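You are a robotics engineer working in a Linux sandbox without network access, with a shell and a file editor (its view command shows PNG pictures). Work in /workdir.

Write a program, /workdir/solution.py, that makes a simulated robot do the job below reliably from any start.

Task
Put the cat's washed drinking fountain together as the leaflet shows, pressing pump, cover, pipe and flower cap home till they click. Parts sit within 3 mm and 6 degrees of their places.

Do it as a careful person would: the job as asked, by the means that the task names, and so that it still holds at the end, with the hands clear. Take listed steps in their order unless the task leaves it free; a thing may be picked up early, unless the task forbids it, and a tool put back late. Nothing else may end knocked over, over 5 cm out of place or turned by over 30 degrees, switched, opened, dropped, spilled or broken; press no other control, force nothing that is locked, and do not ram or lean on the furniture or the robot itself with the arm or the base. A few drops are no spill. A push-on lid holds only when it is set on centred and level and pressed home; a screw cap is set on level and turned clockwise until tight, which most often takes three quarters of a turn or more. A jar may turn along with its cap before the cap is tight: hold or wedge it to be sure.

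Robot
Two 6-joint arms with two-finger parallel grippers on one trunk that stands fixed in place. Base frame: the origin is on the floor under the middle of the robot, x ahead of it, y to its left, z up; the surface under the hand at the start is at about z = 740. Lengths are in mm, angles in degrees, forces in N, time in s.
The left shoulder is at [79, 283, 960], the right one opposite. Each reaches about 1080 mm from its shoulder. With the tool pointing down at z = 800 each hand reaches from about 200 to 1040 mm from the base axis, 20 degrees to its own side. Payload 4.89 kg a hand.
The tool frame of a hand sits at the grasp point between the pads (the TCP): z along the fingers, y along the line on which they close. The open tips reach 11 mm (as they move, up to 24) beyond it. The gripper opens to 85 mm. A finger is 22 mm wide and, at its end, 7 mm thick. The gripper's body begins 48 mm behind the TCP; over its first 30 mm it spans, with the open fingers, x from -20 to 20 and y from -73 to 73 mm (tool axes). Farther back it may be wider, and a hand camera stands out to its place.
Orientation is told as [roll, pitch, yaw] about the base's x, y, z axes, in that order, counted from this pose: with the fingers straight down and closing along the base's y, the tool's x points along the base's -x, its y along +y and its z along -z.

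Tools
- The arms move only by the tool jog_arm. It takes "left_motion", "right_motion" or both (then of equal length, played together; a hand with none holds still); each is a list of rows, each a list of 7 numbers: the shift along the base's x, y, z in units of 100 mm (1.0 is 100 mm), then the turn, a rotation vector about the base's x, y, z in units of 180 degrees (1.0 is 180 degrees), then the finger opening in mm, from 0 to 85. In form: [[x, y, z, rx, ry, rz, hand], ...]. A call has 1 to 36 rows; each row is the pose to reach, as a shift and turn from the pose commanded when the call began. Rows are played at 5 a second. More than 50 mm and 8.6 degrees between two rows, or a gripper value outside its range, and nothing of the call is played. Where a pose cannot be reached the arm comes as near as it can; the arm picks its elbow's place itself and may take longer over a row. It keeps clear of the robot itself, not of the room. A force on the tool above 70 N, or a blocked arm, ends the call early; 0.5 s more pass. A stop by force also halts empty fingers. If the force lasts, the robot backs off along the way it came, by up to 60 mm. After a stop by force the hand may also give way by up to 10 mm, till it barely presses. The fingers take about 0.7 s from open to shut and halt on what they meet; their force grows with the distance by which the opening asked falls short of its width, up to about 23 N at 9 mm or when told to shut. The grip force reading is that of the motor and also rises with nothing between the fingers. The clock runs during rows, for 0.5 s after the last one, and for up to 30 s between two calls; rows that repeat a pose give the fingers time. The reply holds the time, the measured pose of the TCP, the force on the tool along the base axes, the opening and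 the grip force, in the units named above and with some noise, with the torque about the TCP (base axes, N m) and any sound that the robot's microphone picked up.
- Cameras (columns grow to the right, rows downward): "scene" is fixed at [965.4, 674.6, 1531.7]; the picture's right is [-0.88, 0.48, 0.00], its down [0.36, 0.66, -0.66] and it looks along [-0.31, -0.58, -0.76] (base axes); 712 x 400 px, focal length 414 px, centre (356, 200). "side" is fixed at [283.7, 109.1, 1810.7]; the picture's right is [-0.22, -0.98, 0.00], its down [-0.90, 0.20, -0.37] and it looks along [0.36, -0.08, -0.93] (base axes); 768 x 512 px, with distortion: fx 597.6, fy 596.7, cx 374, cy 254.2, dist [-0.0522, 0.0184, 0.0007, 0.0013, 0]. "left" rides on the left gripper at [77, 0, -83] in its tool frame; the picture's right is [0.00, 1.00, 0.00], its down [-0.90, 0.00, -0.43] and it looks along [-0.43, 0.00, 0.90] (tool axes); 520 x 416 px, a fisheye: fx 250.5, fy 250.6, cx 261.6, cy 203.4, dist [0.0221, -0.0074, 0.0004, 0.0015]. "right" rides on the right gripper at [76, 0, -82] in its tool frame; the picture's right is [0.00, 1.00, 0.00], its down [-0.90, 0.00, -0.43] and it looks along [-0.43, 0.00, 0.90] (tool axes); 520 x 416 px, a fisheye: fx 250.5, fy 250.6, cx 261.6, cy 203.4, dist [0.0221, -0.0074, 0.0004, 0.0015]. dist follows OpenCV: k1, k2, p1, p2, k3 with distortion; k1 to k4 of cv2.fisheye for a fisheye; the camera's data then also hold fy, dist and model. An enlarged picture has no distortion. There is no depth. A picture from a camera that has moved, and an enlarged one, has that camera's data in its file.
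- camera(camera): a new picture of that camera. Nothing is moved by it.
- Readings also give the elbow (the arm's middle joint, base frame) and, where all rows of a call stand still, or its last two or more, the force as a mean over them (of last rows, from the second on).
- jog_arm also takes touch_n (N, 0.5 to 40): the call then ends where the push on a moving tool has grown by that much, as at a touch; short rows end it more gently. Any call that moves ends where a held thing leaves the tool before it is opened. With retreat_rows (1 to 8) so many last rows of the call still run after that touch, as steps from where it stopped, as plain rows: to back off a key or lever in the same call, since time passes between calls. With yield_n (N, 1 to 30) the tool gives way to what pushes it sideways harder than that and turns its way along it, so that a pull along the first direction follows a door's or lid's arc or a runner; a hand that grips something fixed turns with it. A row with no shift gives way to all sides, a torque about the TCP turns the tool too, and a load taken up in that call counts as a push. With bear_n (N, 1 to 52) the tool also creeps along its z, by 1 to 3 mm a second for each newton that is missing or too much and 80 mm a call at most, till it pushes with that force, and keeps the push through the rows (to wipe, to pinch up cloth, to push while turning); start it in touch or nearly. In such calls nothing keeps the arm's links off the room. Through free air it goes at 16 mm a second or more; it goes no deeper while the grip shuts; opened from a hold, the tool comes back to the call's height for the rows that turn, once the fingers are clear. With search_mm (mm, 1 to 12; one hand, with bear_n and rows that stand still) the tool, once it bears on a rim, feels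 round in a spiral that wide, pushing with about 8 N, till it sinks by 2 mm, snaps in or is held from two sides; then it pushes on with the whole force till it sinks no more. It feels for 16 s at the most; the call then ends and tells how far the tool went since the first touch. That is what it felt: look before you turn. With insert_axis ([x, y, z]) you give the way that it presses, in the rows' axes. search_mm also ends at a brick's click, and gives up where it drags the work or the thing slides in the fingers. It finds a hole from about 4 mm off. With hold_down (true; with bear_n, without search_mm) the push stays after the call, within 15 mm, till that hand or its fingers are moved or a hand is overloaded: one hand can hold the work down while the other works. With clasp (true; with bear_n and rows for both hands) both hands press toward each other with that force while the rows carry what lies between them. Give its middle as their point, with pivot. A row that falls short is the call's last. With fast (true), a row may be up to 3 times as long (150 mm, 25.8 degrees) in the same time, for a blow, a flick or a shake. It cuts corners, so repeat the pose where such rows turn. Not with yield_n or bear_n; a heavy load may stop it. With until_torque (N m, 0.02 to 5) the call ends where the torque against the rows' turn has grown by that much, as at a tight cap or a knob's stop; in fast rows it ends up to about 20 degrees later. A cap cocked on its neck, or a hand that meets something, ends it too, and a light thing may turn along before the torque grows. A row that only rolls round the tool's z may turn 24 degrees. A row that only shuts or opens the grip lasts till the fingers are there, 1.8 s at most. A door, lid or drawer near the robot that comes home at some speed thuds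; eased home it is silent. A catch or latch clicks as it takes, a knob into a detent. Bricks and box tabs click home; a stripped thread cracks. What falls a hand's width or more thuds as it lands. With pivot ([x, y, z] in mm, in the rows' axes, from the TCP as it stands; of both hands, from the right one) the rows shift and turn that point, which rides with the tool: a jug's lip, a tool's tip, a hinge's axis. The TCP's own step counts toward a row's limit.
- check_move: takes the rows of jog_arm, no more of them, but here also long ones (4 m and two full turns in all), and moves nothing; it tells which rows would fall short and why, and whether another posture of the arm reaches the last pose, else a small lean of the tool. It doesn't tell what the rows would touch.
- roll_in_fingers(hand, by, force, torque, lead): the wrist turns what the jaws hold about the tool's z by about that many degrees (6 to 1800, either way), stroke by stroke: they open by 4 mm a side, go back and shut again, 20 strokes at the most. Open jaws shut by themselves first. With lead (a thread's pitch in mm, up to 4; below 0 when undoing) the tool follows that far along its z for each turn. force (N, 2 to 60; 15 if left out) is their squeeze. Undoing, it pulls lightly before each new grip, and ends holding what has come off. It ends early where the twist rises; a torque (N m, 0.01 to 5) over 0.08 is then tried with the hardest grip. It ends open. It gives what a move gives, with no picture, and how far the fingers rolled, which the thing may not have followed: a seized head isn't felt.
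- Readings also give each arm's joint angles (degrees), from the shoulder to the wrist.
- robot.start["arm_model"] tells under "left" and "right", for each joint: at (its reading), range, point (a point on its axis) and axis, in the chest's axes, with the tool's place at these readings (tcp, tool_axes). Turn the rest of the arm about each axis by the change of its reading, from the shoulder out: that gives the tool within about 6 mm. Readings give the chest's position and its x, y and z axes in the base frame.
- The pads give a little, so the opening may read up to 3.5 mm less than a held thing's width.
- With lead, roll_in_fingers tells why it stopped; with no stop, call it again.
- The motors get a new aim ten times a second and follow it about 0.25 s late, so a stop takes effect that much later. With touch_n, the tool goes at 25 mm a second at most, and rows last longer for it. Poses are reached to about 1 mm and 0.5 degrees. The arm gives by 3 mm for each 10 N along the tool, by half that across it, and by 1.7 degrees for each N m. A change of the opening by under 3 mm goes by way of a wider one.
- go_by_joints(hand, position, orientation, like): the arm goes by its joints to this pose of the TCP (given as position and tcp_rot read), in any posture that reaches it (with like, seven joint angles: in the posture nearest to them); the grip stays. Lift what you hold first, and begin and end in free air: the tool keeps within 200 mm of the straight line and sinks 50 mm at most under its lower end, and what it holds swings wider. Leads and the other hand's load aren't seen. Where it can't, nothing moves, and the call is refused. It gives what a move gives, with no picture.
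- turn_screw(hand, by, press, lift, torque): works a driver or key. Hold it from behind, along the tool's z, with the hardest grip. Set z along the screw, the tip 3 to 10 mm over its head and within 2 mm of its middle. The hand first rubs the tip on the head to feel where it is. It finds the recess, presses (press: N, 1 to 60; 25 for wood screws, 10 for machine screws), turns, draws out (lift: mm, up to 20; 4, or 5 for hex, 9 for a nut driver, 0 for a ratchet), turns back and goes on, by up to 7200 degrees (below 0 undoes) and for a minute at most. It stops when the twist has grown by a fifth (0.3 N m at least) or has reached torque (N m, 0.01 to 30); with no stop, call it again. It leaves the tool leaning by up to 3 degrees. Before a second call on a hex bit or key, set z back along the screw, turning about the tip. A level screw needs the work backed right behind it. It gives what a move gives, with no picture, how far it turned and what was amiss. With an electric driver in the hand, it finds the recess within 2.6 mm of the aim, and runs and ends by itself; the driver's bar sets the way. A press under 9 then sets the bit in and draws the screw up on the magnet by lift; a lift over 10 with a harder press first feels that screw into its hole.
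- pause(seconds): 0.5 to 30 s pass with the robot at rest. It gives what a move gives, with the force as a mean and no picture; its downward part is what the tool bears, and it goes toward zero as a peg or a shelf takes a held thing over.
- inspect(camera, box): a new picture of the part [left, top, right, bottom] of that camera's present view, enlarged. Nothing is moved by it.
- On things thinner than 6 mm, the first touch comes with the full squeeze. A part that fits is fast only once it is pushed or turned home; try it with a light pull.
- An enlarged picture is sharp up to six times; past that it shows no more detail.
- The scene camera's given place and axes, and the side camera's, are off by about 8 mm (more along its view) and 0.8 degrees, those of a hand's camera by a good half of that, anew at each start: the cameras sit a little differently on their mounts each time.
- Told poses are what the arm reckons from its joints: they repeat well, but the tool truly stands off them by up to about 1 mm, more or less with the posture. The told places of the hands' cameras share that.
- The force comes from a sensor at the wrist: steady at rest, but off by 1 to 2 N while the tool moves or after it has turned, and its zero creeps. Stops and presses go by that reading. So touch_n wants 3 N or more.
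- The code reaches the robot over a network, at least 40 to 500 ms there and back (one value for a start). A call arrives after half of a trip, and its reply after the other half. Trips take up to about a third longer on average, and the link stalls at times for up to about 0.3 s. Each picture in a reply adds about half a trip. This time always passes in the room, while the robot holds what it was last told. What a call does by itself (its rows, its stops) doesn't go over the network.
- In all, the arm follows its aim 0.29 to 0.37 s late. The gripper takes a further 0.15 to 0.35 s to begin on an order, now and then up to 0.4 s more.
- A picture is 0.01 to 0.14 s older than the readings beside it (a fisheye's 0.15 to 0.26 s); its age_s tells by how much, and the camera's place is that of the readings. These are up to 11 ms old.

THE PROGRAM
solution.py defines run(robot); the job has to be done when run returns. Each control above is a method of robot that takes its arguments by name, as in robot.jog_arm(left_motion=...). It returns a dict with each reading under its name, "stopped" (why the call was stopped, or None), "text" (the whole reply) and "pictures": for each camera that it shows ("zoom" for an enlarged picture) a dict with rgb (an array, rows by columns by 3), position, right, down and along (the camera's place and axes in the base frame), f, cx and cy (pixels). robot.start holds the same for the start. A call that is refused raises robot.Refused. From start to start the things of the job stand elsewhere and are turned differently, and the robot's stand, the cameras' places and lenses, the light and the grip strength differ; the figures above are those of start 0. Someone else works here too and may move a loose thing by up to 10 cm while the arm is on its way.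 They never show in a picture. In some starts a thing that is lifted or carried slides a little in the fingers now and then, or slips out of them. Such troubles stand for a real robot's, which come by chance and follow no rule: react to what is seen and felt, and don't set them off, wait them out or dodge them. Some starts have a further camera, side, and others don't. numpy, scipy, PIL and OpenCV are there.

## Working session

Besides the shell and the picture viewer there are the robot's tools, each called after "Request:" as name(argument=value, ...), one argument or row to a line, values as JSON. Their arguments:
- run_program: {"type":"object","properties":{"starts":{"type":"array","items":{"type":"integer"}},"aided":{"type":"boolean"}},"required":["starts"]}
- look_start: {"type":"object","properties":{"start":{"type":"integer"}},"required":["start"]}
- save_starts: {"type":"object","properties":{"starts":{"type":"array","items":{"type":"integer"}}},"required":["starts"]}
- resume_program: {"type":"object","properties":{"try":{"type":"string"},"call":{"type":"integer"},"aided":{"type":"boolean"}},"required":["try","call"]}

Start 0 reads:
time: 0.0
left_position: [508.0, 346.3, 1115.3]
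left_tcp_rot: [0.1, -0.1, -0.2]
left_force: [0.0, 0.0, 0.0]
left_moment: [0.0, 0.0, 0.0]
left_gripper_width: 85.1
left_gripper_force: 0.0
left_joint angles: [-7.8, -7.8, 0.0, 101.3, 93.6, 90.1, -8.0]
left_elbow: [4.0, 404.8, 1381.1]
right_position: [543.5, -136.4, 1036.8]
right_tcp_rot: [0.0, 0.0, 0.0]
right_force: [0.0, 0.0, 0.0]
right_moment: [0.0, 0.0, 0.0]
right_gripper_width: 85.1
right_gripper_force: 0.1
right_joint angles: [16.5, 8.9, 0.0, 96.1, 104.9, 90.0, 16.5]
right_elbow: [121.1, -394.9, 1380.0]
chest position: [0.0, -0.1, 959.8]
chest axes: [[1.0, -0.0002, 0.0], [0.0002, 1.0, 0.0], [0.0, 0.0, 1.0]]
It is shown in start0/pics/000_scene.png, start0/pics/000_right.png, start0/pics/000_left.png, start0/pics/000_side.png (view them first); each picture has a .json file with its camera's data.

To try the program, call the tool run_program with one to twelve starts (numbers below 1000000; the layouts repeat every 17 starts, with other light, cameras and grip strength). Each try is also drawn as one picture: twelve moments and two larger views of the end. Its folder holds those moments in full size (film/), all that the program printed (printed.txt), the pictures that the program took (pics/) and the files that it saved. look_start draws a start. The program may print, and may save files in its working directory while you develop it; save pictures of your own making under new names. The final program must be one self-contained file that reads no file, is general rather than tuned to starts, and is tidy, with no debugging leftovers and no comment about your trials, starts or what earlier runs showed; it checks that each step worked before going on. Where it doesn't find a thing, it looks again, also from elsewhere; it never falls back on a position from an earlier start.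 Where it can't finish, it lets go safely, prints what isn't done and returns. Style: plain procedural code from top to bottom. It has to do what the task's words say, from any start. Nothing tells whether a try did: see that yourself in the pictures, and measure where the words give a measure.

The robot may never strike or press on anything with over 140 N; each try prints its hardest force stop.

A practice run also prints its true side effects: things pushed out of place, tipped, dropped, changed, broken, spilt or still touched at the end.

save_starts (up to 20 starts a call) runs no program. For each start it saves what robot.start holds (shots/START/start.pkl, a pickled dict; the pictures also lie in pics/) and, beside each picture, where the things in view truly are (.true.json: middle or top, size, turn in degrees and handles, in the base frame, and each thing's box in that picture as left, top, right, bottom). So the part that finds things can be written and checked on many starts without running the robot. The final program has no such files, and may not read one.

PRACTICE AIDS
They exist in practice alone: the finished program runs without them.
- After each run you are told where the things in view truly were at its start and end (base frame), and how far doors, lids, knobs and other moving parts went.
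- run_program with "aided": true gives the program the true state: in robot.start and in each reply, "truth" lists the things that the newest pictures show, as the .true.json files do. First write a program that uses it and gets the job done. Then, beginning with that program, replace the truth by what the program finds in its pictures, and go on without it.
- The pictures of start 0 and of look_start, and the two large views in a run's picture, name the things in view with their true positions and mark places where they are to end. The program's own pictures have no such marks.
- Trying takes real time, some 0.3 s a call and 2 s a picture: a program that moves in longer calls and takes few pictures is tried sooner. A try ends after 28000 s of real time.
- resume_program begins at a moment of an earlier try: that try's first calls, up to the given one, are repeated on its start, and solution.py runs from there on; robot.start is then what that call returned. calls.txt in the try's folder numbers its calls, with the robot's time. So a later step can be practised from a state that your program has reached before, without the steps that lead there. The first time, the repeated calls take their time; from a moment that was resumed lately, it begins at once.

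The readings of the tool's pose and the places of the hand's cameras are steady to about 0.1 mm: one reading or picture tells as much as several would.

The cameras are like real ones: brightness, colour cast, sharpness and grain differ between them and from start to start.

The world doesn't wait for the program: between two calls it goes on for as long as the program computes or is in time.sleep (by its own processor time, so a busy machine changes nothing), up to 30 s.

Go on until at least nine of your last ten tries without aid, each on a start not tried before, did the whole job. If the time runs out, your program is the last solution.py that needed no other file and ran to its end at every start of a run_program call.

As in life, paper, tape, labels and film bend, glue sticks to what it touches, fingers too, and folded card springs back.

```bash
cd /workdir; ls -laR . | head -50; cat start0/pics/*.json; nproc; free -g; python3 -c "import cv2, scipy, numpy; print(cv2.__version__, scipy.__version__, numpy.__version__)"
```

```text
.:
total 16
drwxr-xr-x  4 agent agent 4096 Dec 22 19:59 .
drwxr-xr-x 22 root  root  4096 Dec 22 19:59 ..
drwxr-xr-x  2 agent agent 4096 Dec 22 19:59 pics
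drwxr-xr-x  3 agent agent 4096 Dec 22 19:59 start0

./pics:
total 8
drwxr-xr-x 2 agent agent 4096 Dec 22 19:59 .
drwxr-xr-x 4 agent agent 4096 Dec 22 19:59 ..

./start0:
total 12
drwxr-xr-x 3 agent agent 4096 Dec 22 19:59 .
drwxr-xr-x 4 agent agent 4096 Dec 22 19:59 ..
drwxr-xr-x 2 agent agent 4096 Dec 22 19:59 pics

./start0/pics:
total 1672
drwxr-xr-x 2 agent agent   4096 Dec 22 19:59 .
drwxr-xr-x 3 agent agent   4096 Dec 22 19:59 ..
-rw-r--r-- 1 agent agent    269 Jan  1  1970 000_left.json
-rw-r--r-- 1 agent agent 321496 Jan  1  1970 000_left.png
-rw-r--r-- 1 agent agent    265 Jan  1  1970 000_right.json
-rw-r--r-- 1 agent agent 311542 Jan  1  1970 000_right.png
-rw-r--r-- 1 agent agent    194 Jan  1  1970 000_scene.json
-rw-r--r-- 1 agent agent 486752 Jan  1  1970 000_scene.png
-rw-r--r-- 1 agent agent    274 Jan  1  1970 000_side.json
-rw-r--r-- 1 agent agent 557212 Jan  1  1970 000_side.png
{"position": [430.9, 345.8, 1198.7], "right": [0.0037, 1.0, 0.0016], "down": [0.9021, -0.004, 0.4314], "along": [0.4314, -0.0002, -0.9022], "f": 250.5, "cx": 261.6, "cy": 203.4, "fy": 250.6, "dist": [0.0221, -0.0074, 0.0004, 0.0015], "model": "fisheye", "age_s": 0.192}{"position": [467.1, -137.3, 1119.4], "right": [-0.0002, 1.0, 0.0004], "down": [0.903, 0.0, 0.4297], "along": [0.4297, 0.0004, -0.903], "f": 250.5, "cx": 261.6, "cy": 203.4, "fy": 250.6, "dist": [0.0221, -0.0074, 0.0004, 0.0015], "model": "fisheye", "age_s": 0.182}{"position": [965.4, 674.6, 1531.7], "right": [-0.8796, 0.4757, 0.0], "down": [0.3591, 0.6641, -0.6558], "along": [-0.312, -0.5768, -0.755], "f": 414.5, "cx": 356.0, "cy": 200.0, "age_s": 0.036}{"position": [283.7, 109.1, 1810.7], "right": [-0.2207, -0.9754, 0.0], "down": [-0.9046, 0.2046, -0.374], "along": [0.3648, -0.0825, -0.9274], "f": 597.6, "cx":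 374.0, "cy": 254.2, "fy": 596.7, "dist": [-0.0522, 0.0184, 0.0007, 0.0013, 0], "model": "radial", "age_s": 0.031}2
               total        used        free      shared  buff/cache   available
Mem:               3           0           3           0           0           3
Swap:              0           0           0
4.12.0 1.16.1 2.3.5
```

View /workdir/start0/pics/000_scene.png

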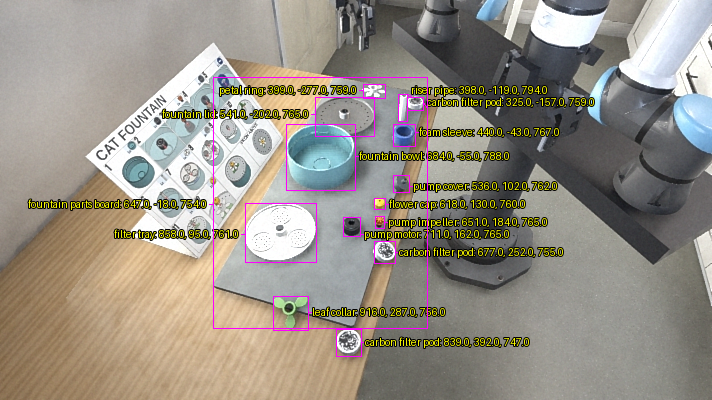

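View /workdir/start0/pics/000_right.png

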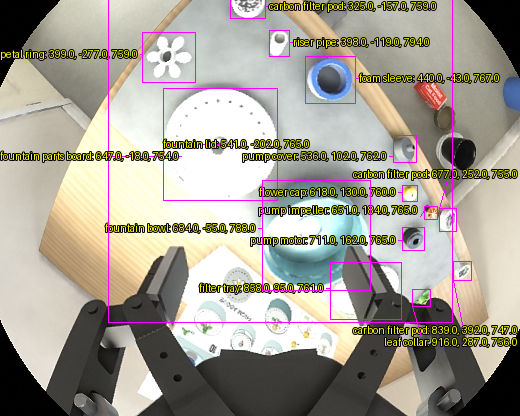

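View /workdir/start0/pics/000_left.png

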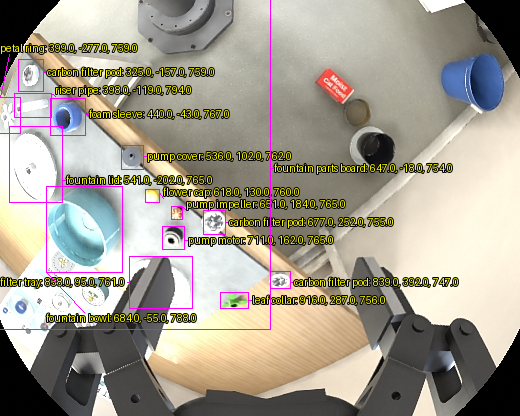

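View /workdir/start0/pics/000_side.png

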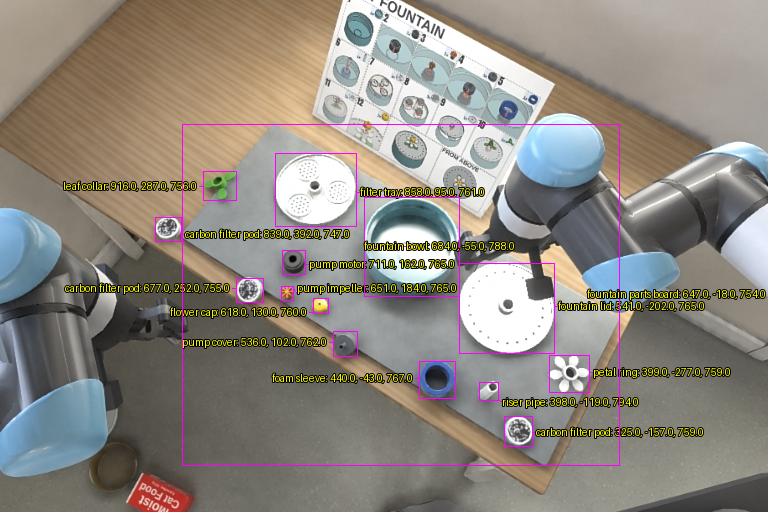

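Request:
save_starts(
  starts=[0,1,2,3,4,5,6,7,8,9,10,11,12,13,14,15,16],
)

```text
shots/0: start.pkl, pics/000_scene.true.json, pics/000_right.true.json, pics/000_left.true.json, pics/000_side.true.json
shots/1: start.pkl, pics/000_scene.true.json, pics/000_right.true.json, pics/000_left.true.json, pics/000_side.true.json
shots/2: start.pkl, pics/000_scene.true.json, pics/000_right.true.json, pics/000_left.true.json, pics/000_side.true.json
shots/3: start.pkl, pics/000_scene.true.json, pics/000_right.true.json, pics/000_left.true.json, pics/000_side.true.json
shots/4: start.pkl, pics/000_scene.true.json, pics/000_right.true.json, pics/000_left.true.json, pics/000_side.true.json
shots/5: start.pkl, pics/000_scene.true.json, pics/000_right.true.json, pics/000_left.true.json, pics/000_side.true.json
shots/6: start.pkl, pics/000_scene.true.json, pics/000_right.true.json, pics/000_left.true.json, pics/000_side.true.json
shots/7: start.pkl, pics/000_scene.true.json, pics/000_right.true.json, pics/000_left.true.json, pics/000_side.true.json
shots/8: start.pkl, pics/000_scene.true.json, pics/000_right.true.json, pics/000_left.true.json, pics/000_side.true.json
shots/9: start.pkl, pics/000_scene.true.json, pics/000_right.true.json, pics/000_left.true.json, pics/000_side.true.json
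shots/10: start.pkl, pics/000_scene.true.json, pics/000_right.true.json, pics/000_left.true.json, pics/000_side.true.json
shots/11: start.pkl, pics/000_scene.true.json, pics/000_right.true.json, pics/000_left.true.json, pics/000_side.true.json
shots/12: start.pkl, pics/000_scene.true.json, pics/000_right.true.json, pics/000_left.true.json, pics/000_side.true.json
shots/13: start.pkl, pics/000_scene.true.json, pics/000_right.true.json, pics/000_left.true.json, pics/000_side.true.json
shots/14: start.pkl, pics/000_scene.true.json, pics/000_right.true.json, pics/000_left.true.json, pics/000_side.true.json
shots/15: start.pkl, pics/000_scene.true.json, pics/000_right.true.json, pics/000_left.true.json, pics/000_side.true.json
shots/16: start.pkl, pics/000_scene.true.json, pics/000_right.true.json, pics/000_left.true.json, pics/000_side.true.json
```

```bash
cd /workdir; ls shots/0 shots/0/pics shots/1/pics; cat shots/0/pics/000_scene.true.json; echo; python3 -c "
import pickle
d=pickle.load(open('shots/0/start.pkl','rb'))
for k,v in d.items():
    if k=='pictures':
        for c,p in v.items(): print(c,{a:(b if a!='rgb' else b.shape) for a,b in p.items()})
    else: print(k,':',v)
"
```

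```text
shots/0:
pics
start.pkl

shots/0/pics:
000_left.json
000_left.png
000_left.true.json
000_right.json
000_right.png
000_right.true.json
000_scene.json
000_scene.png
000_scene.true.json
000_side.json
000_side.png
000_side.true.json

shots/1/pics:
000_left.json
000_left.png
000_left.true.json
000_right.json
000_right.png
000_right.true.json
000_scene.json
000_scene.png
000_scene.true.json
000_side.json
000_side.png
000_side.true.json
{"time_s": 0.0, "things": [{"name": "pump impeller", "centre": [651.0, 184.0, 765.0], "size": [22.0, 22.0, 26.0], "yaw": 81.0, "tilt": 0, "foot_top_z": [752.0, 778.0], "box": [375, 216, 384, 228]}, {"name": "foam sleeve", "centre": [440.0, -43.0, 767.0], "size": [58.0, 58.0, 30.0], "yaw": -100.0, "tilt": 0, "foot_top_z": [752.0, 782.0], "box": [393, 124, 415, 146]}, {"name": "filter tray", "centre": [858.0, 95.0, 761.0], "size": [157.0, 157.0, 19.0], "yaw": 159.0, "tilt": 0, "foot_top_z": [752.0, 771.0], "box": [245, 203, 316, 262]}, {"name": "carbon filter pod", "centre": [677.0, 252.0, 755.0], "size": [46.0, 46.0, 15.0], "yaw": 39.0, "tilt": 20, "foot_top_z": [739.0, 770.0], "box": [374, 241, 395, 263]}, {"name": "carbon filter pod", "centre": [839.0, 392.0, 747.0], "size": [46.0, 46.0, 15.0], "yaw": -130.0, "tilt": 0, "foot_top_z": [740.0, 755.0], "box": [336, 329, 361, 356]}, {"name": "carbon filter pod", "centre": [325.0, -157.0, 759.0], "size": [46.0, 46.0, 15.0], "yaw": 143.0, "tilt": 0, "foot_top_z": [752.0, 767.0], "box": [407, 97, 423, 110]}, {"name": "fountain lid", "centre": [541.0, -202.0, 765.0], "size": [171.0, 171.0, 26.0], "yaw": -135.0, "tilt": 0, "foot_top_z": [752.0, 778.0], "box": [315, 97, 374, 136]}, {"name": "leaf collar", "centre": [916.0, 287.0, 756.0], "size": [64.0, 70.0, 14.0], "yaw": 65.0, "tilt": 18, "foot_top_z":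 [737.0, 775.0], "box": [273, 296, 308, 330]}, {"name": "petal ring", "centre": [399.0, -277.0, 759.0], "size": [72.0, 63.0, 14.0], "yaw": -99.0, "tilt": 0, "foot_top_z": [752.0, 766.0], "box": [363, 84, 385, 98]}, {"name": "pump motor", "centre": [711.0, 162.0, 765.0], "size": [40.0, 40.0, 26.0], "yaw": -83.0, "tilt": 0, "foot_top_z": [752.0, 778.0], "box": [343, 217, 360, 236]}, {"name": "pump cover", "centre": [536.0, 102.0, 762.0], "size": [39.0, 39.0, 27.0], "yaw": 146.0, "tilt": 35, "foot_top_z": [739.0, 786.0], "box": [393, 175, 409, 192]}, {"name": "riser pipe", "centre": [398.0, -119.0, 794.0], "size": [17.0, 17.0, 84.0], "yaw": -135.0, "tilt": 0, "foot_top_z": [752.0, 836.0], "box": [398, 94, 407, 121]}, {"name": "flower cap", "centre": [618.0, 130.0, 760.0], "size": [26.0, 26.0, 16.0], "yaw": 47.0, "tilt": 0, "foot_top_z": [752.0, 767.0], "box": [374, 198, 385, 209]}, {"name": "fountain bowl", "centre": [684.0, -55.0, 788.0], "size": [170.0, 170.0, 72.0], "yaw": -135.0, "tilt": 0, "foot_top_z": [752.0, 824.0], "box": [286, 124, 355, 190]}, {"name": "fountain parts board", "centre": [647.0, -18.0, 754.0], "size": [790.0, 310.0, 28.0], "yaw": -135.0, "tilt": 0, "foot_top_z": [740.0, 768.0], "box": [213, 77, 427, 328]}]}
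stopped : None
text : time: 0.0
left_position: [508.0, 346.3, 1115.3]
left_tcp_rot: [0.1, -0.1, -0.2]
left_force: [0.0, 0.0, 0.0]
left_moment: [0.0, 0.0, 0.0]
left_gripper_width: 85.1
left_gripper_force: 0.0
left_joint angles: [-7.8, -7.8, 0.0, 101.3, 93.6, 90.1, -8.0]
left_elbow: [4.0, 404.8, 1381.1]
right_position: [543.5, -136.4, 1036.8]
right_tcp_rot: [0.0, 0.0, 0.0]
right_force: [0.0, 0.0, 0.0]
right_moment: [0.0, 0.0, 0.0]
right_gripper_width: 85.1
right_gripper_force: 0.1
right_joint angles: [16.5, 8.9, 0.0, 96.1, 104.9, 90.0, 16.5]
right_elbow: [121.1, -394.9, 1380.0]
chest position: [0.0, -0.1, 959.8]
chest axes: [[1.0, -0.0002, 0.0], [0.0002, 1.0, 0.0], [0.0, 0.0, 1.0]]
time : 0.0
left_position : [508.0, 346.3, 1115.3]
left_tcp_rot : [0.1, -0.1, -0.2]
left_force : [0.0, 0.0, 0.0]
left_moment : [0.0, 0.0, 0.0]
left_gripper_width : 85.1
left_gripper_force : 0.0
left_joint angles : [-7.8, -7.8, 0.0, 101.3, 93.6, 90.1, -8.0]
left_elbow : [4.0, 404.8, 1381.1]
right_position : [543.5, -136.4, 1036.8]
right_tcp_rot : [0.0, 0.0, 0.0]
right_force : [0.0, 0.0, 0.0]
right_moment : [0.0, 0.0, 0.0]
right_gripper_width : 85.1
right_gripper_force : 0.1
right_joint angles : [16.5, 8.9, 0.0, 96.1, 104.9, 90.0, 16.5]
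right_elbow : [121.1, -394.9, 1380.0]
chest position : [0.0, -0.1, 959.8]
chest axes : [[1.0, -0.0002, 0.0], [0.0002, 1.0, 0.0], [0.0, 0.0, 1.0]]
scene {'position': array([ 965.4,  674.6, 1531.7]), 'right': array([-0.8796,  0.4757,  0.    ]), 'down': array([ 0.3591,  0.6641, -0.6558]), 'along': array([-0.312 , -0.5768, -0.755 ]), 'f': 414.5, 'cx': 356.0, 'cy': 200.0, 'age_s': 0.036, 'rgb': (400, 712, 3)}
right {'position': array([ 467.1, -137.3, 1119.4]), 'right': array([-2.e-04,  1.e+00,  4.e-04]), 'down': array([0.903 , 0.    , 0.4297]), 'along': array([ 4.297e-01,  4.000e-04, -9.030e-01]), 'f': 250.5, 'cx': 261.6, 'cy': 203.4, 'fy': 250.6, 'dist': array([ 0.0221, -0.0074,  0.0004,  0.0015]), 'model': 'fisheye', 'age_s': 0.182, 'rgb': (416, 520, 3)}
left {'position': array([ 430.9,  345.8, 1198.7]), 'right': array([0.0037, 1.    , 0.0016]), 'down': array([ 0.9021, -0.004 ,  0.4314]), 'along': array([ 4.314e-01, -2.000e-04, -9.022e-01]), 'f': 250.5, 'cx': 261.6, 'cy': 203.4, 'fy': 250.6, 'dist': array([ 0.0221, -0.0074,  0.0004,  0.0015]), 'model': 'fisheye', 'age_s': 0.192, 'rgb': (416, 520, 3)}
side {'position': array([ 283.7,  109.1, 1810.7]), 'right': array([-0.2207, -0.9754,  0.    ]), 'down': array([-0.9046,  0.2046, -0.374 ]), 'along': array([ 0.3648, -0.0825, -0.9274]), 'f': 597.6, 'cx': 374.0, 'cy': 254.2, 'fy': 596.7, 'dist': array([-0.0522,  0.0184,  0.0007,  0.0013,  0.    ]), 'model': 'radial', 'age_s': 0.031, 'rgb': (512, 768, 3)}
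arm_model : {'left': {'at': [-7.78, -7.83, 0.0, 101.32, 93.59, 90.1, -7.98], 'range': [[-170.0, 170.0], [-95.0, 112.0], [0.0, 0.0], [2.0, 164.0], [-66.0, 273.0], [-170.0, 170.0], [-175.0, 175.0]], 'point': [[60.0, 420.0, 0.0], [78.7, 283.3, 0.0], [78.7, 283.3, 0.0], [3.6, 405.2, 421.0], [391.3, 458.2, 397.2], [408.5, 332.4, 397.2], [507.7, 346.1, 297.4]], 'axis': [[0.0, 0.0, -1.0], [-0.1354, 0.9908, 0.0], [0.0, 0.0, 0.0], [-0.1354, 0.9908, 0.0], [0.1354, -0.9908, 0.0], [0.9908, 0.1354, 0.0017], [-0.0015, -0.002, 1.0]], 'slides': [False, False, False, False, False, False, False], 'tcp': [507.9, 346.4, 155.3], 'tool_axes': [[-1.0, 0.0035, -0.0015], [0.0035, 1.0, 0.002], [0.0015, 0.002, -1.0]]}, 'right': {'at': [16.55, 8.87, 0.0, 96.05, 104.91, 89.96, 16.53], 'range': [[-170.0, 170.0], [-95.0, 112.0], [0.0, 0.0], [2.0, 164.0], [-66.0, 273.0], [-170.0, 170.0], [-175.0, 175.0]], 'point': [[60.0, -420.0, 0.0], [20.7, -287.7, 0.0], [20.7, -287.7, 0.0], [120.8, -394.6, 419.9], [483.9, -286.8, 319.0], [447.7, -165.0, 319.0], [543.6, -136.5, 219.0]], 'axis': [[0.0, 0.0, 1.0], [-0.2848, 0.9586, 0.0], [0.0, 0.0, 0.0], [-0.2848, 0.9586, 0.0], [0.2848, -0.9586, 0.0], [-0.9586, -0.2848, 0.0002], [-0.0004, 0.0006, -1.0]], 'slides': [False, False, False, False, False, False, False], 'tcp': [543.5, -136.4, 76.9], 'tool_axes': [[-1.0, -0.0003, 0.0004], [-0.0003, 1.0, 0.0006], [-0.0004, 0.0006, -1.0]]}}
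```

```bash
cd /workdir; mkdir -p tools v; cat > tools/mont.py <<'E'
import sys, cv2, numpy as np
def mont(files, out, cols, scale=1.0):
    ims=[cv2.imread(f) if isinstance(f,str) else f for f in files]
    ims=[i for i in ims if i is not None]
    h=max(i.shape[0] for i in ims); w=max(i.shape[1] for i in ims)
    rows=(len(ims)+cols-1)//cols
    M=np.zeros((rows*h,cols*w,3),np.uint8)
    for k,i in enumerate(ims):
        r,c=divmod(k,cols); M[r*h:r*h+i.shape[0],c*w:c*w+i.shape[1]]=i
    if scale!=1: M=cv2.resize(M,None,fx=scale,fy=scale,interpolation=cv2.INTER_AREA if scale<1 else cv2.INTER_CUBIC)
    cv2.imwrite(out,M)
if __name__=='__main__':
    mont(sys.argv[4:],sys.argv[1],int(sys.argv[2]),float(sys.argv[3]))
E
python3 tools/mont.py v/a.png 3 0.9 shots/{0,1,2,3,4,5,6,7,8}/pics/000_scene.png
python3 tools/mont.py v/b.png 3 0.9 shots/{9,10,11,12,13,14,15,16}/pics/000_scene.png
python3 - <<'E'
import json,glob,pickle
for s in range(17):
    d=pickle.load(open(f'shots/{s}/start.pkl','rb'))
    T={}
    for f in glob.glob(f'shots/{s}/pics/*.true.json'):
        for t in json.load(open(f))['things']:
            T[(t['name'],tuple(t['centre']))]=t
    print(s,list(d['pictures']),d['left_position'],d['right_position'],d['chest position'],d['pictures']['scene']['position'])
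    print('   ', '; '.join(f"{t['name'].split()[-1]} {[int(x) for x in t['centre']]} y{int(t['yaw'])}"+(f" T{t['tilt']}" if t['tilt'] else '') for k,t in sorted(T.items())))
E
```

```text
0 ['scene', 'right', 'left', 'side'] [508.0, 346.3, 1115.3] [543.5, -136.4, 1036.8] [0.0, -0.1, 959.8] [ 965.4  674.6 1531.7]
    pod [325, -157, 759] y143; pod [677, 252, 755] y39 T20; pod [839, 392, 747] y-130; tray [858, 95, 761] y159; cap [618, 130, 760] y47; sleeve [440, -43, 767] y-100; bowl [684, -55, 788] y-135; lid [541, -202, 765] y-135; board [647, -18, 754] y-135; collar [916, 287, 756] y65 T18; ring [399, -277, 759] y-99; cover [536, 102, 762] y146 T35; impeller [651, 184, 765] y81; motor [711, 162, 765] y-83; pipe [398, -119, 794] y-135
1 ['scene', 'right', 'left', 'side'] [652.8, 279.0, 1099.8] [640.5, -277.5, 1050.8] [0.1, -0.1, 960.2] [ 878.3  547.  1631.6]
    pod [389, -205, 759] y43; pod [910, 214, 758] y-48 T31; pod [1010, 163, 747] y126; leaflet [936, -294, 873] y-136; tray [861, -19, 761] y-135; cap [769, 195, 754] y151 T41; sleeve [590, -3, 767] y-16; bowl [719, -161, 788] y-135; lid [590, -303, 765] y-40; board [682, -124, 754] y-135; collar [713, 129, 759] y78; ring [412, -376, 759] y-114; cover [434, -137, 761] y67 T28; impeller [666, 35, 765] y16; motor [854, 282, 759] y-20 T22; pipe [433, -225, 794] y-135
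2 ['scene', 'right', 'left', 'side'] [587.7, 371.6, 1083.1] [510.9, -230.0, 1100.7] [-0.1, -0.1, 960.2] [ 637.1  518.5 1695.9]
    pod [315, -224, 759] y71; pod [781, 212, 759] y139; pod [987, 186, 747] y-168; tray [825, 16, 761] y-135; cap [565, 46, 760] y-58; sleeve [463, -76, 767] y68; bowl [684, -125, 788] y-135; lid [541, -272, 765] y-135; board [647, -89, 754] y-135; collar [886, 215, 759] y137; ring [437, -399, 759] y-164; cover [520, -23, 765] y117; impeller [853, 288, 753] y145; motor [682, 136, 765] y50; pipe [398, -189, 794] y-135
3 ['scene', 'right', 'left', 'side'] [382.4, 521.5, 1080.8] [470.9, 55.9, 1060.6] [0.1, -0.2, 959.9] [ 704.4 1054.4 1456.8]
    pod [307, 327, 756] y119 T26; pod [330, -6, 759] y123; pod [345, 619, 759] y-129; leaflet [808, 236, 873] y-90; tray [522, 495, 761] y-90; cap [390, 405, 760] y138; sleeve [555, -88, 767] y123; bowl [522, 295, 788] y-90; lid [525, 90, 765] y-90; board [470, 295, 754] y-90; collar [447, 724, 751] y78 T14; ring [462, -57, 759] y-90; cover [401, 209, 765] y-11; impeller [410, 566, 765] y-112; motor [397, 503, 765] y-101; pipe [365, 47, 794] y-90
4 ['scene', 'right', 'left', 'side'] [551.4, 100.6, 1051.5] [649.3, -325.9, 1114.7] [0.0, 0.3, 960.1] [ 578.7  710.1 1507.9]
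    pod [314, -289, 759] y-43; pod [661, 32, 759] y83; pod [976, 89, 759] y47; leaflet [817, -408, 873] y-131; tray [861, -19, 761] y-135; cap [493, -169, 760] y-142; sleeve [496, -425, 767] y-153; bowl [719, -161, 788] y-135; lid [549, -284, 765] y-134; board [682, -124, 754] y-135; collar [914, 236, 753] y92 T18; ring [428, -367, 759] y-135; cover [575, 6, 761] y-25 T25; impeller [519, -57, 753] y144; motor [809, 126, 765] y145; pipe [433, -225, 794] y-135
5 ['scene', 'right', 'left', 'side'] [615.1, 240.4, 1055.7] [681.0, -307.3, 1016.2] [0.0, -0.1, 959.9] [ 849.7  566.  1644.7]
    pod [344, -325, 759] y-24; pod [904, 221, 758] y-160 T30; pod [965, 78, 759] y-53; leaflet [895, -369, 873] y-127; tray [835, -12, 761] y53; cap [527, -190, 760] y-8; sleeve [635, 18, 767] y-52; bowl [719, -161, 788] y-135; lid [607, -332, 765] y132; board [682, -124, 754] y-135; collar [1010, 174, 747] y93; ring [474, -430, 759] y51; cover [489, -66, 753] y66; impeller [672, 105, 753] y-154; motor [576, -64, 765] y-112; pipe [433, -225, 794] y-135
6 ['scene', 'right', 'left', 'side'] [644.0, 261.4, 1111.6] [552.2, -265.0, 1080.4] [0.1, 0.1, 960.0] [1029.1  475.8 1601.8]
    pod [308, -291, 759] y119; pod [601, 103, 755] y63 T22; pod [970, 201, 747] y58; leaflet [851, -335, 873] y-139; tray [825, 16, 761] y-135; cap [781, 216, 760] y106; sleeve [409, -95, 765] y-115 T23; bowl [684, -125, 788] y-135; lid [543, -256, 765] y-129; board [647, -89, 754] y-135; collar [736, 122, 759] y47; ring [427, -369, 759] y-65; cover [503, -68, 765] y-180; impeller [557, 50, 753] y78; motor [576, -44, 765] y-114; pipe [398, -189, 794] y-135
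7 ['scene', 'right', 'left', 'side'] [604.7, 122.8, 1089.5] [630.9, -378.1, 1081.6] [0.0, 0.0, 960.1] [ 617.2  604.7 1483.9]
    pod [332, -404, 759] y-159; pod [585, -76, 759] y152; pod [689, -1, 759] y-163; leaflet [817, -450, 873] y-134; tray [790, -90, 761] y-135; cap [548, -155, 760] y142; sleeve [481, -115, 767] y159; bowl [648, -231, 788] y-135; lid [506, -378, 765] y-135; board [612, -194, 754] y-135; collar [912, 4, 759] y-75; ring [404, -510, 759] y34; cover [231, -323, 753] y-60; impeller [603, 36, 749] y65 T76; motor [841, 86, 765] y-117; pipe [362, -295, 794] y-135
8 ['scene', 'right', 'left', 'side'] [646.9, 336.9, 1102.4] [648.3, -287.3, 1100.2] [0.2, 0.1, 960.2] [-206.   -74.5 1397.5]
    pod [317, -214, 759] y-17; pod [748, 161, 759] y-135; pod [846, 233, 759] y-68; leaflet [838, -351, 873] y-147; tray [923, 52, 761] y-42; cap [814, 166, 760] y-39; sleeve [452, -392, 767] y-10; bowl [684, -125, 788] y-135; lid [541, -272, 765] y-135; board [647, -89, 754] y-135; collar [959, 212, 751] y124 T12; ring [454, -123, 759] y170; cover [514, -73, 765] y-135; impeller [494, 17, 753] y149; motor [701, 88, 765] y-1; pipe [398, -189, 794] y-135
9 ['scene', 'right', 'left', 'side'] [699.1, 327.2, 1027.8] [514.1, -224.4, 1073.5] [0.1, 0.0, 960.0] [  88.8 -271.7 1655.2]
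    pod [327, -177, 756] y-129 T25; pod [731, 206, 759] y34; pod [1030, 198, 747] y-176; leaflet [817, -304, 873] y-136; tray [817, 107, 761] y-47; cap [627, -6, 760] y-108; sleeve [491, -96, 767] y-135; bowl [719, -90, 788] y-135; lid [576, -237, 765] y-135; board [682, -53, 754] y-135; collar [896, 335, 747] y-56; ring [433, -340, 759] y-29; cover [388, -203, 765] y-29; impeller [928, 183, 765] y-169; motor [589, 61, 765] y25; pipe [433, -154, 794] y-135
10 ['scene', 'right', 'left', 'side'] [623.5, 334.6, 1058.6] [535.4, -166.5, 1054.9] [0.2, -0.0, 960.1] [1039.1  711.5 1399.2]
    pod [337, -267, 759] y133; pod [712, 160, 759] y-168; pod [805, 187, 759] y32; leaflet [842, -377, 873] y-151; tray [843, 38, 761] y125; cap [735, 238, 748] y15; sleeve [428, -145, 767] y-49; bowl [684, -125, 788] y-135; lid [541, -272, 765] y-135; board [647, -89, 754] y-135; collar [947, 181, 757] y-34 T20; ring [392, -332, 759] y-135; cover [529, -105, 765] y106; impeller [777, 273, 753] y45; motor [649, 119, 765] y142; pipe [398, -189, 794] y-135
11 ['scene', 'right', 'left', 'side'] [511.5, 335.9, 1032.3] [552.0, -95.6, 1007.6] [0.0, 0.0, 959.9] [1080.1  690.5 1601.9]
    pod [599, 44, 759] y139; pod [607, 181, 755] y38 T21; pod [796, 345, 759] y115; leaflet [940, -215, 873] y-153; tray [920, 128, 761] y42; cap [496, 78, 748] y156; sleeve [472, -288, 767] y-135; bowl [719, -19, 788] y-135; lid [576, -166, 765] y-135; board [682, 18, 754] y-135; collar [1017, 238, 759] y109; ring [399, -192, 759] y-19; cover [539, 6, 765] y30; impeller [724, 247, 765] y155; motor [840, 409, 761] y142 T32; pipe [433, -83, 794] y-135
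12 ['scene', 'right', 'left', 'side'] [547.9, 115.5, 1005.5] [650.1, -469.1, 1089.1] [0.1, 0.0, 959.8] [ 893.8  484.  1625.7]
    pod [339, -368, 759] y-121; pod [745, 94, 758] y79 T31; pod [964, 136, 747] y46; leaflet [987, -369, 873] y-151; tray [861, -90, 761] y-135; cap [589, -105, 760] y48; sleeve [459, -216, 767] y159; bowl [719, -231, 788] y-135; lid [576, -378, 765] y-135; board [682, -194, 754] y-135; collar [883, 115, 759] y51; ring [470, -468, 759] y-43; cover [646, -86, 765] y91; impeller [590, -30, 753] y172; motor [704, 35, 765] y-12; pipe [433, -295, 794] y-135
13 ['scene', 'right', 'left', 'side'] [587.8, 197.8, 1108.5] [553.2, -331.6, 1061.5] [0.1, -0.0, 960.0] [1257.8  -78.9 1671.3]
    pod [363, -256, 759] y5; pod [709, 25, 759] y72; pod [996, 51, 759] y-146; leaflet [880, -390, 873] y-125; tray [849, -26, 761] y48; cap [652, 78, 754] y-56 T43; sleeve [479, -189, 767] y-154; bowl [719, -161, 788] y-135; lid [576, -308, 765] y-135; board [682, -124, 754] y-135; collar [862, 279, 754] y97 T22; ring [423, -401, 759] y-177; cover [591, 30, 759] y-159 T20; impeller [596, -94, 765] y-46; motor [915, 133, 765] y-29; pipe [433, -225, 794] y-135
14 ['scene', 'right', 'left', 'side'] [516.2, 217.8, 1103.4] [543.0, -254.9, 1094.1] [-0.0, -0.1, 959.9] [ 791.7  514.8 1602.9]
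    pod [270, -328, 759] y178; pod [695, 46, 759] y41; pod [899, 182, 747] y-48; tray [825, -55, 761] y-135; cap [600, 42, 748] y-58; sleeve [504, -121, 767] y49; bowl [684, -196, 788] y-135; lid [541, -343, 765] y-135; board [647, -159, 754] y-135; collar [936, 50, 759] y-141; ring [382, -431, 759] y178; cover [559, -10, 761] y26 T26; impeller [735, 142, 765] y62; motor [759, 203, 758] y-83 T19; pipe [398, -260, 794] y-135
15 ['scene', 'right', 'left', 'side'] [625.2, 312.7, 1021.4] [587.9, -161.7, 1010.4] [0.2, -0.1, 960.0] [1233.4  356.6 1542.2]
    pod [250, -231, 759] y53; pod [471, 52, 754] y131 T18; pod [845, 324, 747] y-100; leaflet [885, -184, 873] y-135; tray [805, 39, 761] y-143; cap [592, 66, 760] y26; sleeve [395, -76, 767] y27; bowl [648, -90, 788] y-135; lid [506, -237, 765] y-135; board [612, -53, 754] y-135; collar [781, 242, 759] y150; ring [400, -371, 759] y178; cover [501, -18, 765] y-138; impeller [542, 85, 765] y-172; motor [694, 123, 765] y-135; pipe [362, -154, 794] y-135
16 ['scene', 'right', 'left', 'side'] [594.3, 212.9, 1102.9] [634.9, -312.4, 1090.5] [-0.0, 0.1, 960.1] [-135.9 -107.  1419.3]
    pod [348, -280, 759] y-169; pod [816, 28, 759] y5; pod [1006, 131, 755] y129 T21; leaflet [849, -379, 873] y-127; tray [942, -28, 761] y-45; cap [628, -13, 760] y-39; sleeve [576, -101, 767] y106; bowl [719, -161, 788] y-135; lid [576, -308, 765] y-135; board [682, -124, 754] y-135; collar [953, 215, 751] y96 T13; ring [428, -367, 759] y-135; cover [684, 13, 765] y-144; impeller [471, -106, 753] y155; motor [749, 181, 760] y173 T26; pipe [433, -225, 794] y-135
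```

View /workdir/v/a.png

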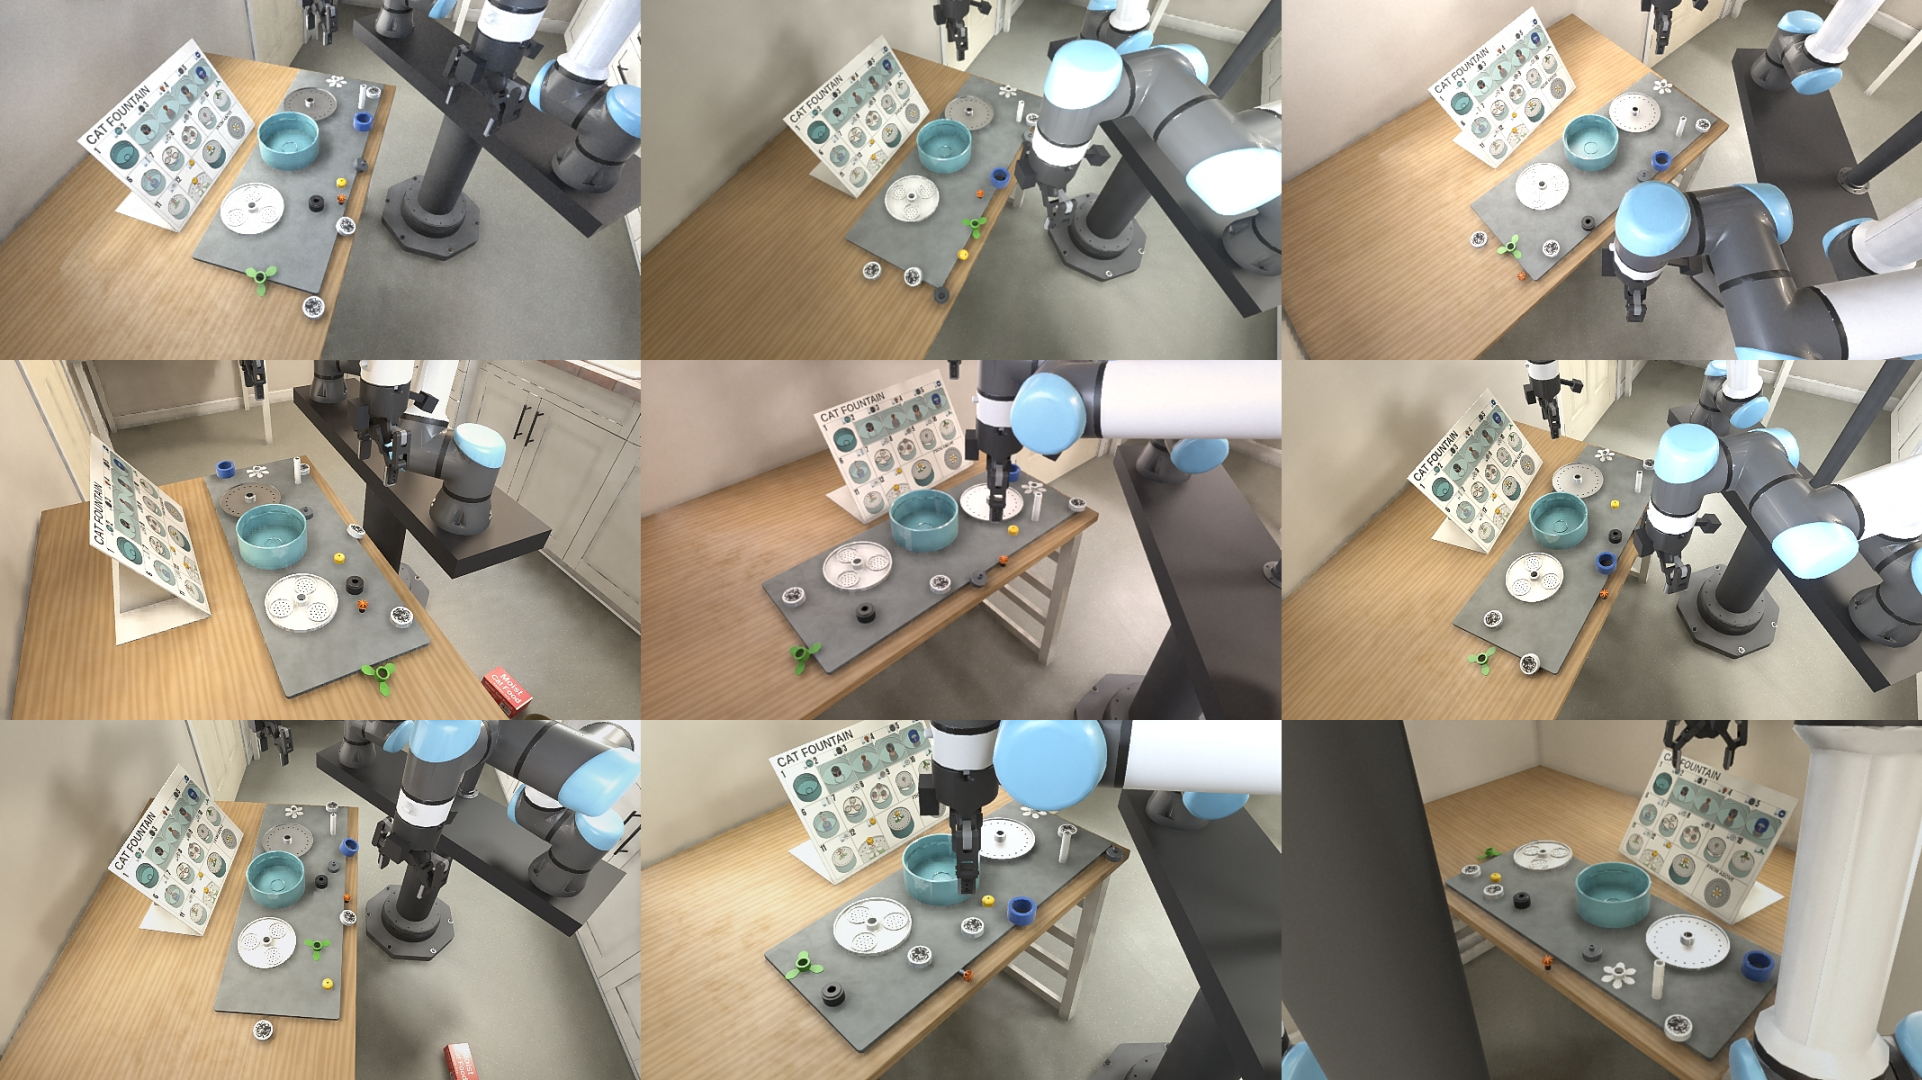

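View /workdir/v/b.png

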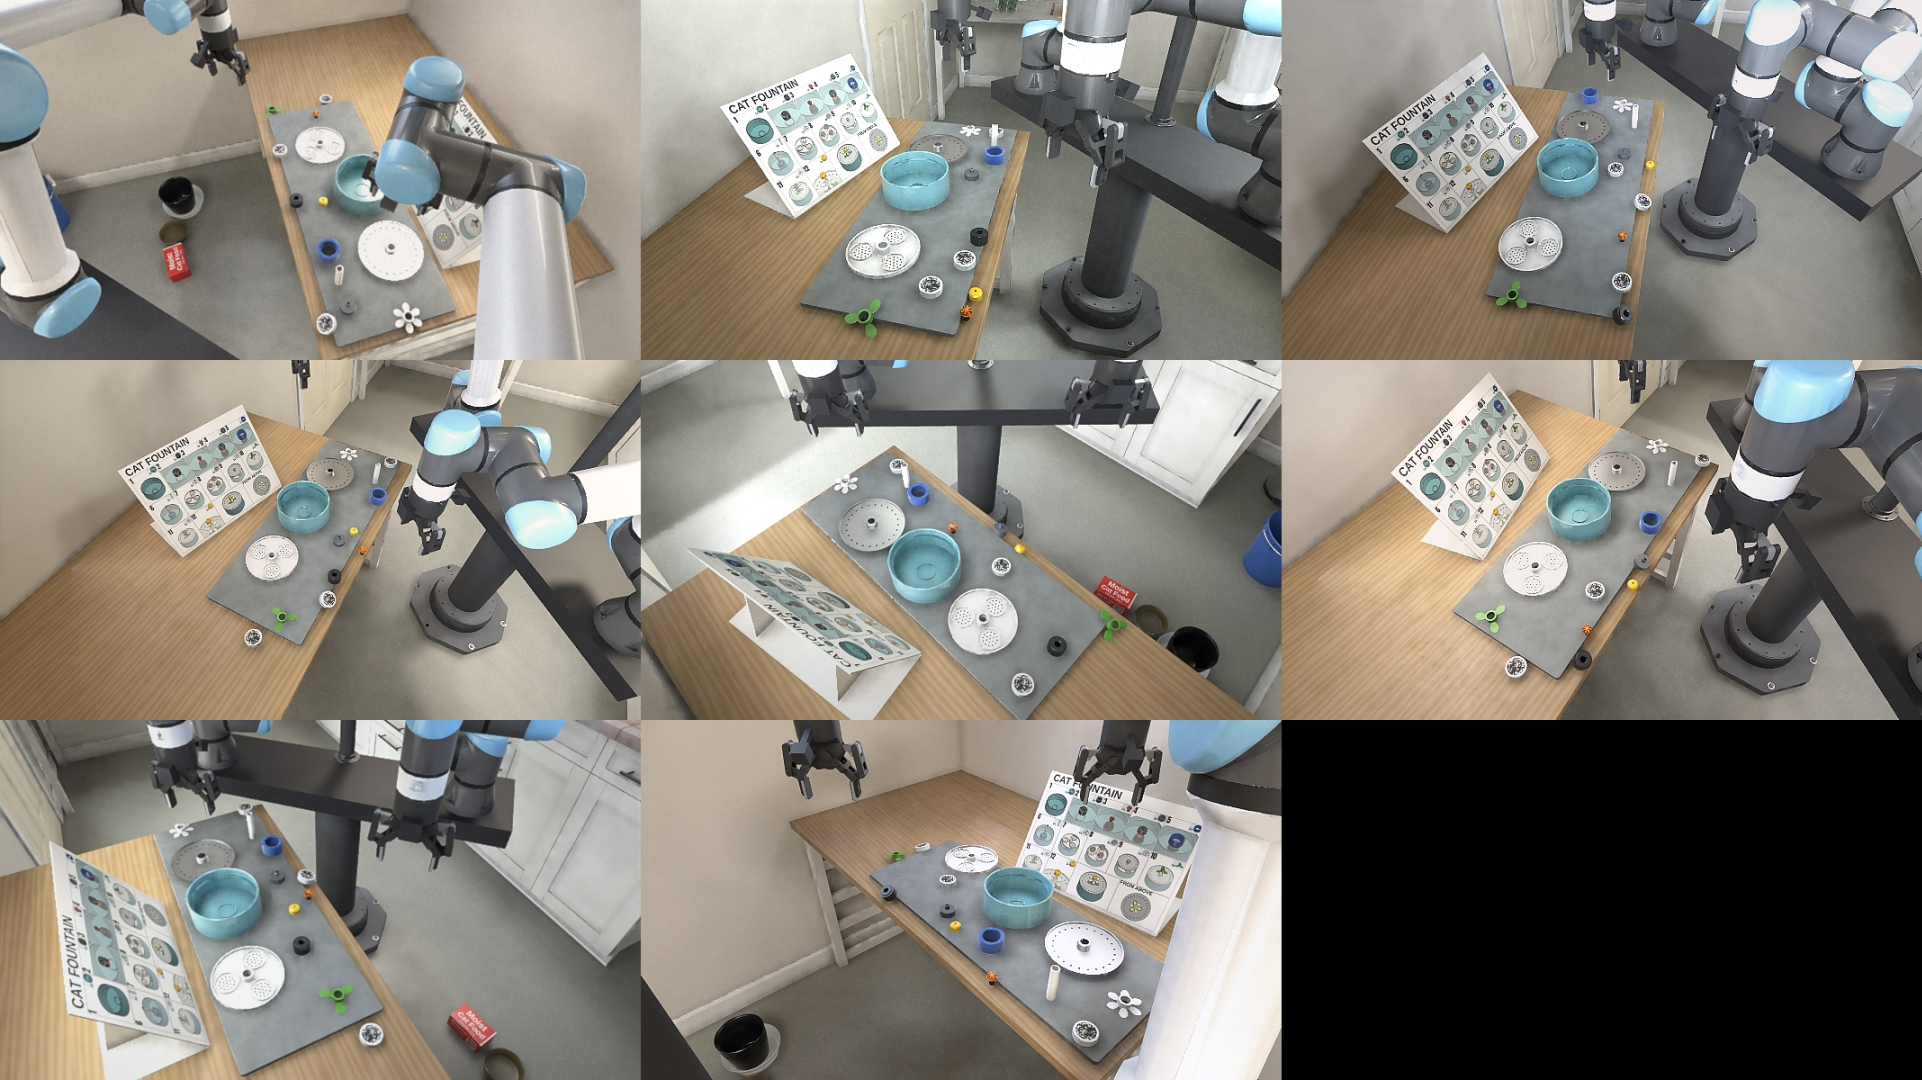

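```bash
cd /workdir; cat > solution.py <<'E'
import numpy as np, cv2, json
from scipy.spatial.transform import Rotation as Rot
def run(robot):
    s=robot.start
    print(s.get('truth'))
    def save(n,p): cv2.imwrite(n+'.png',p['rgb'][:,:,::-1])
    r=robot.inspect(camera='side',box=[310,0,560,220]); print(r['text']); print({k:(v if k!='rgb' else v.shape) for k,v in r['pictures']['zoom'].items()})
    # move right hand to look at the leaflet
    p=np.array(s['right_position'])
    r=robot.go_by_joints(hand='right',position=[680,-60,1000],orientation=[0,-30,-45]); print(r['text'])
    r=robot.camera(camera='right'); print(r['text']); print(r.keys())
    for b in ([130,60,390,260],[130,60,260,160],[260,60,390,160],[130,160,260,260],[260,160,390,260]):
        r=robot.inspect(camera='right',box=b); print({k:(v if k!='rgb' else v.shape) for k,v in r['pictures']['zoom'].items()})
E
```

```text
(no output)
```

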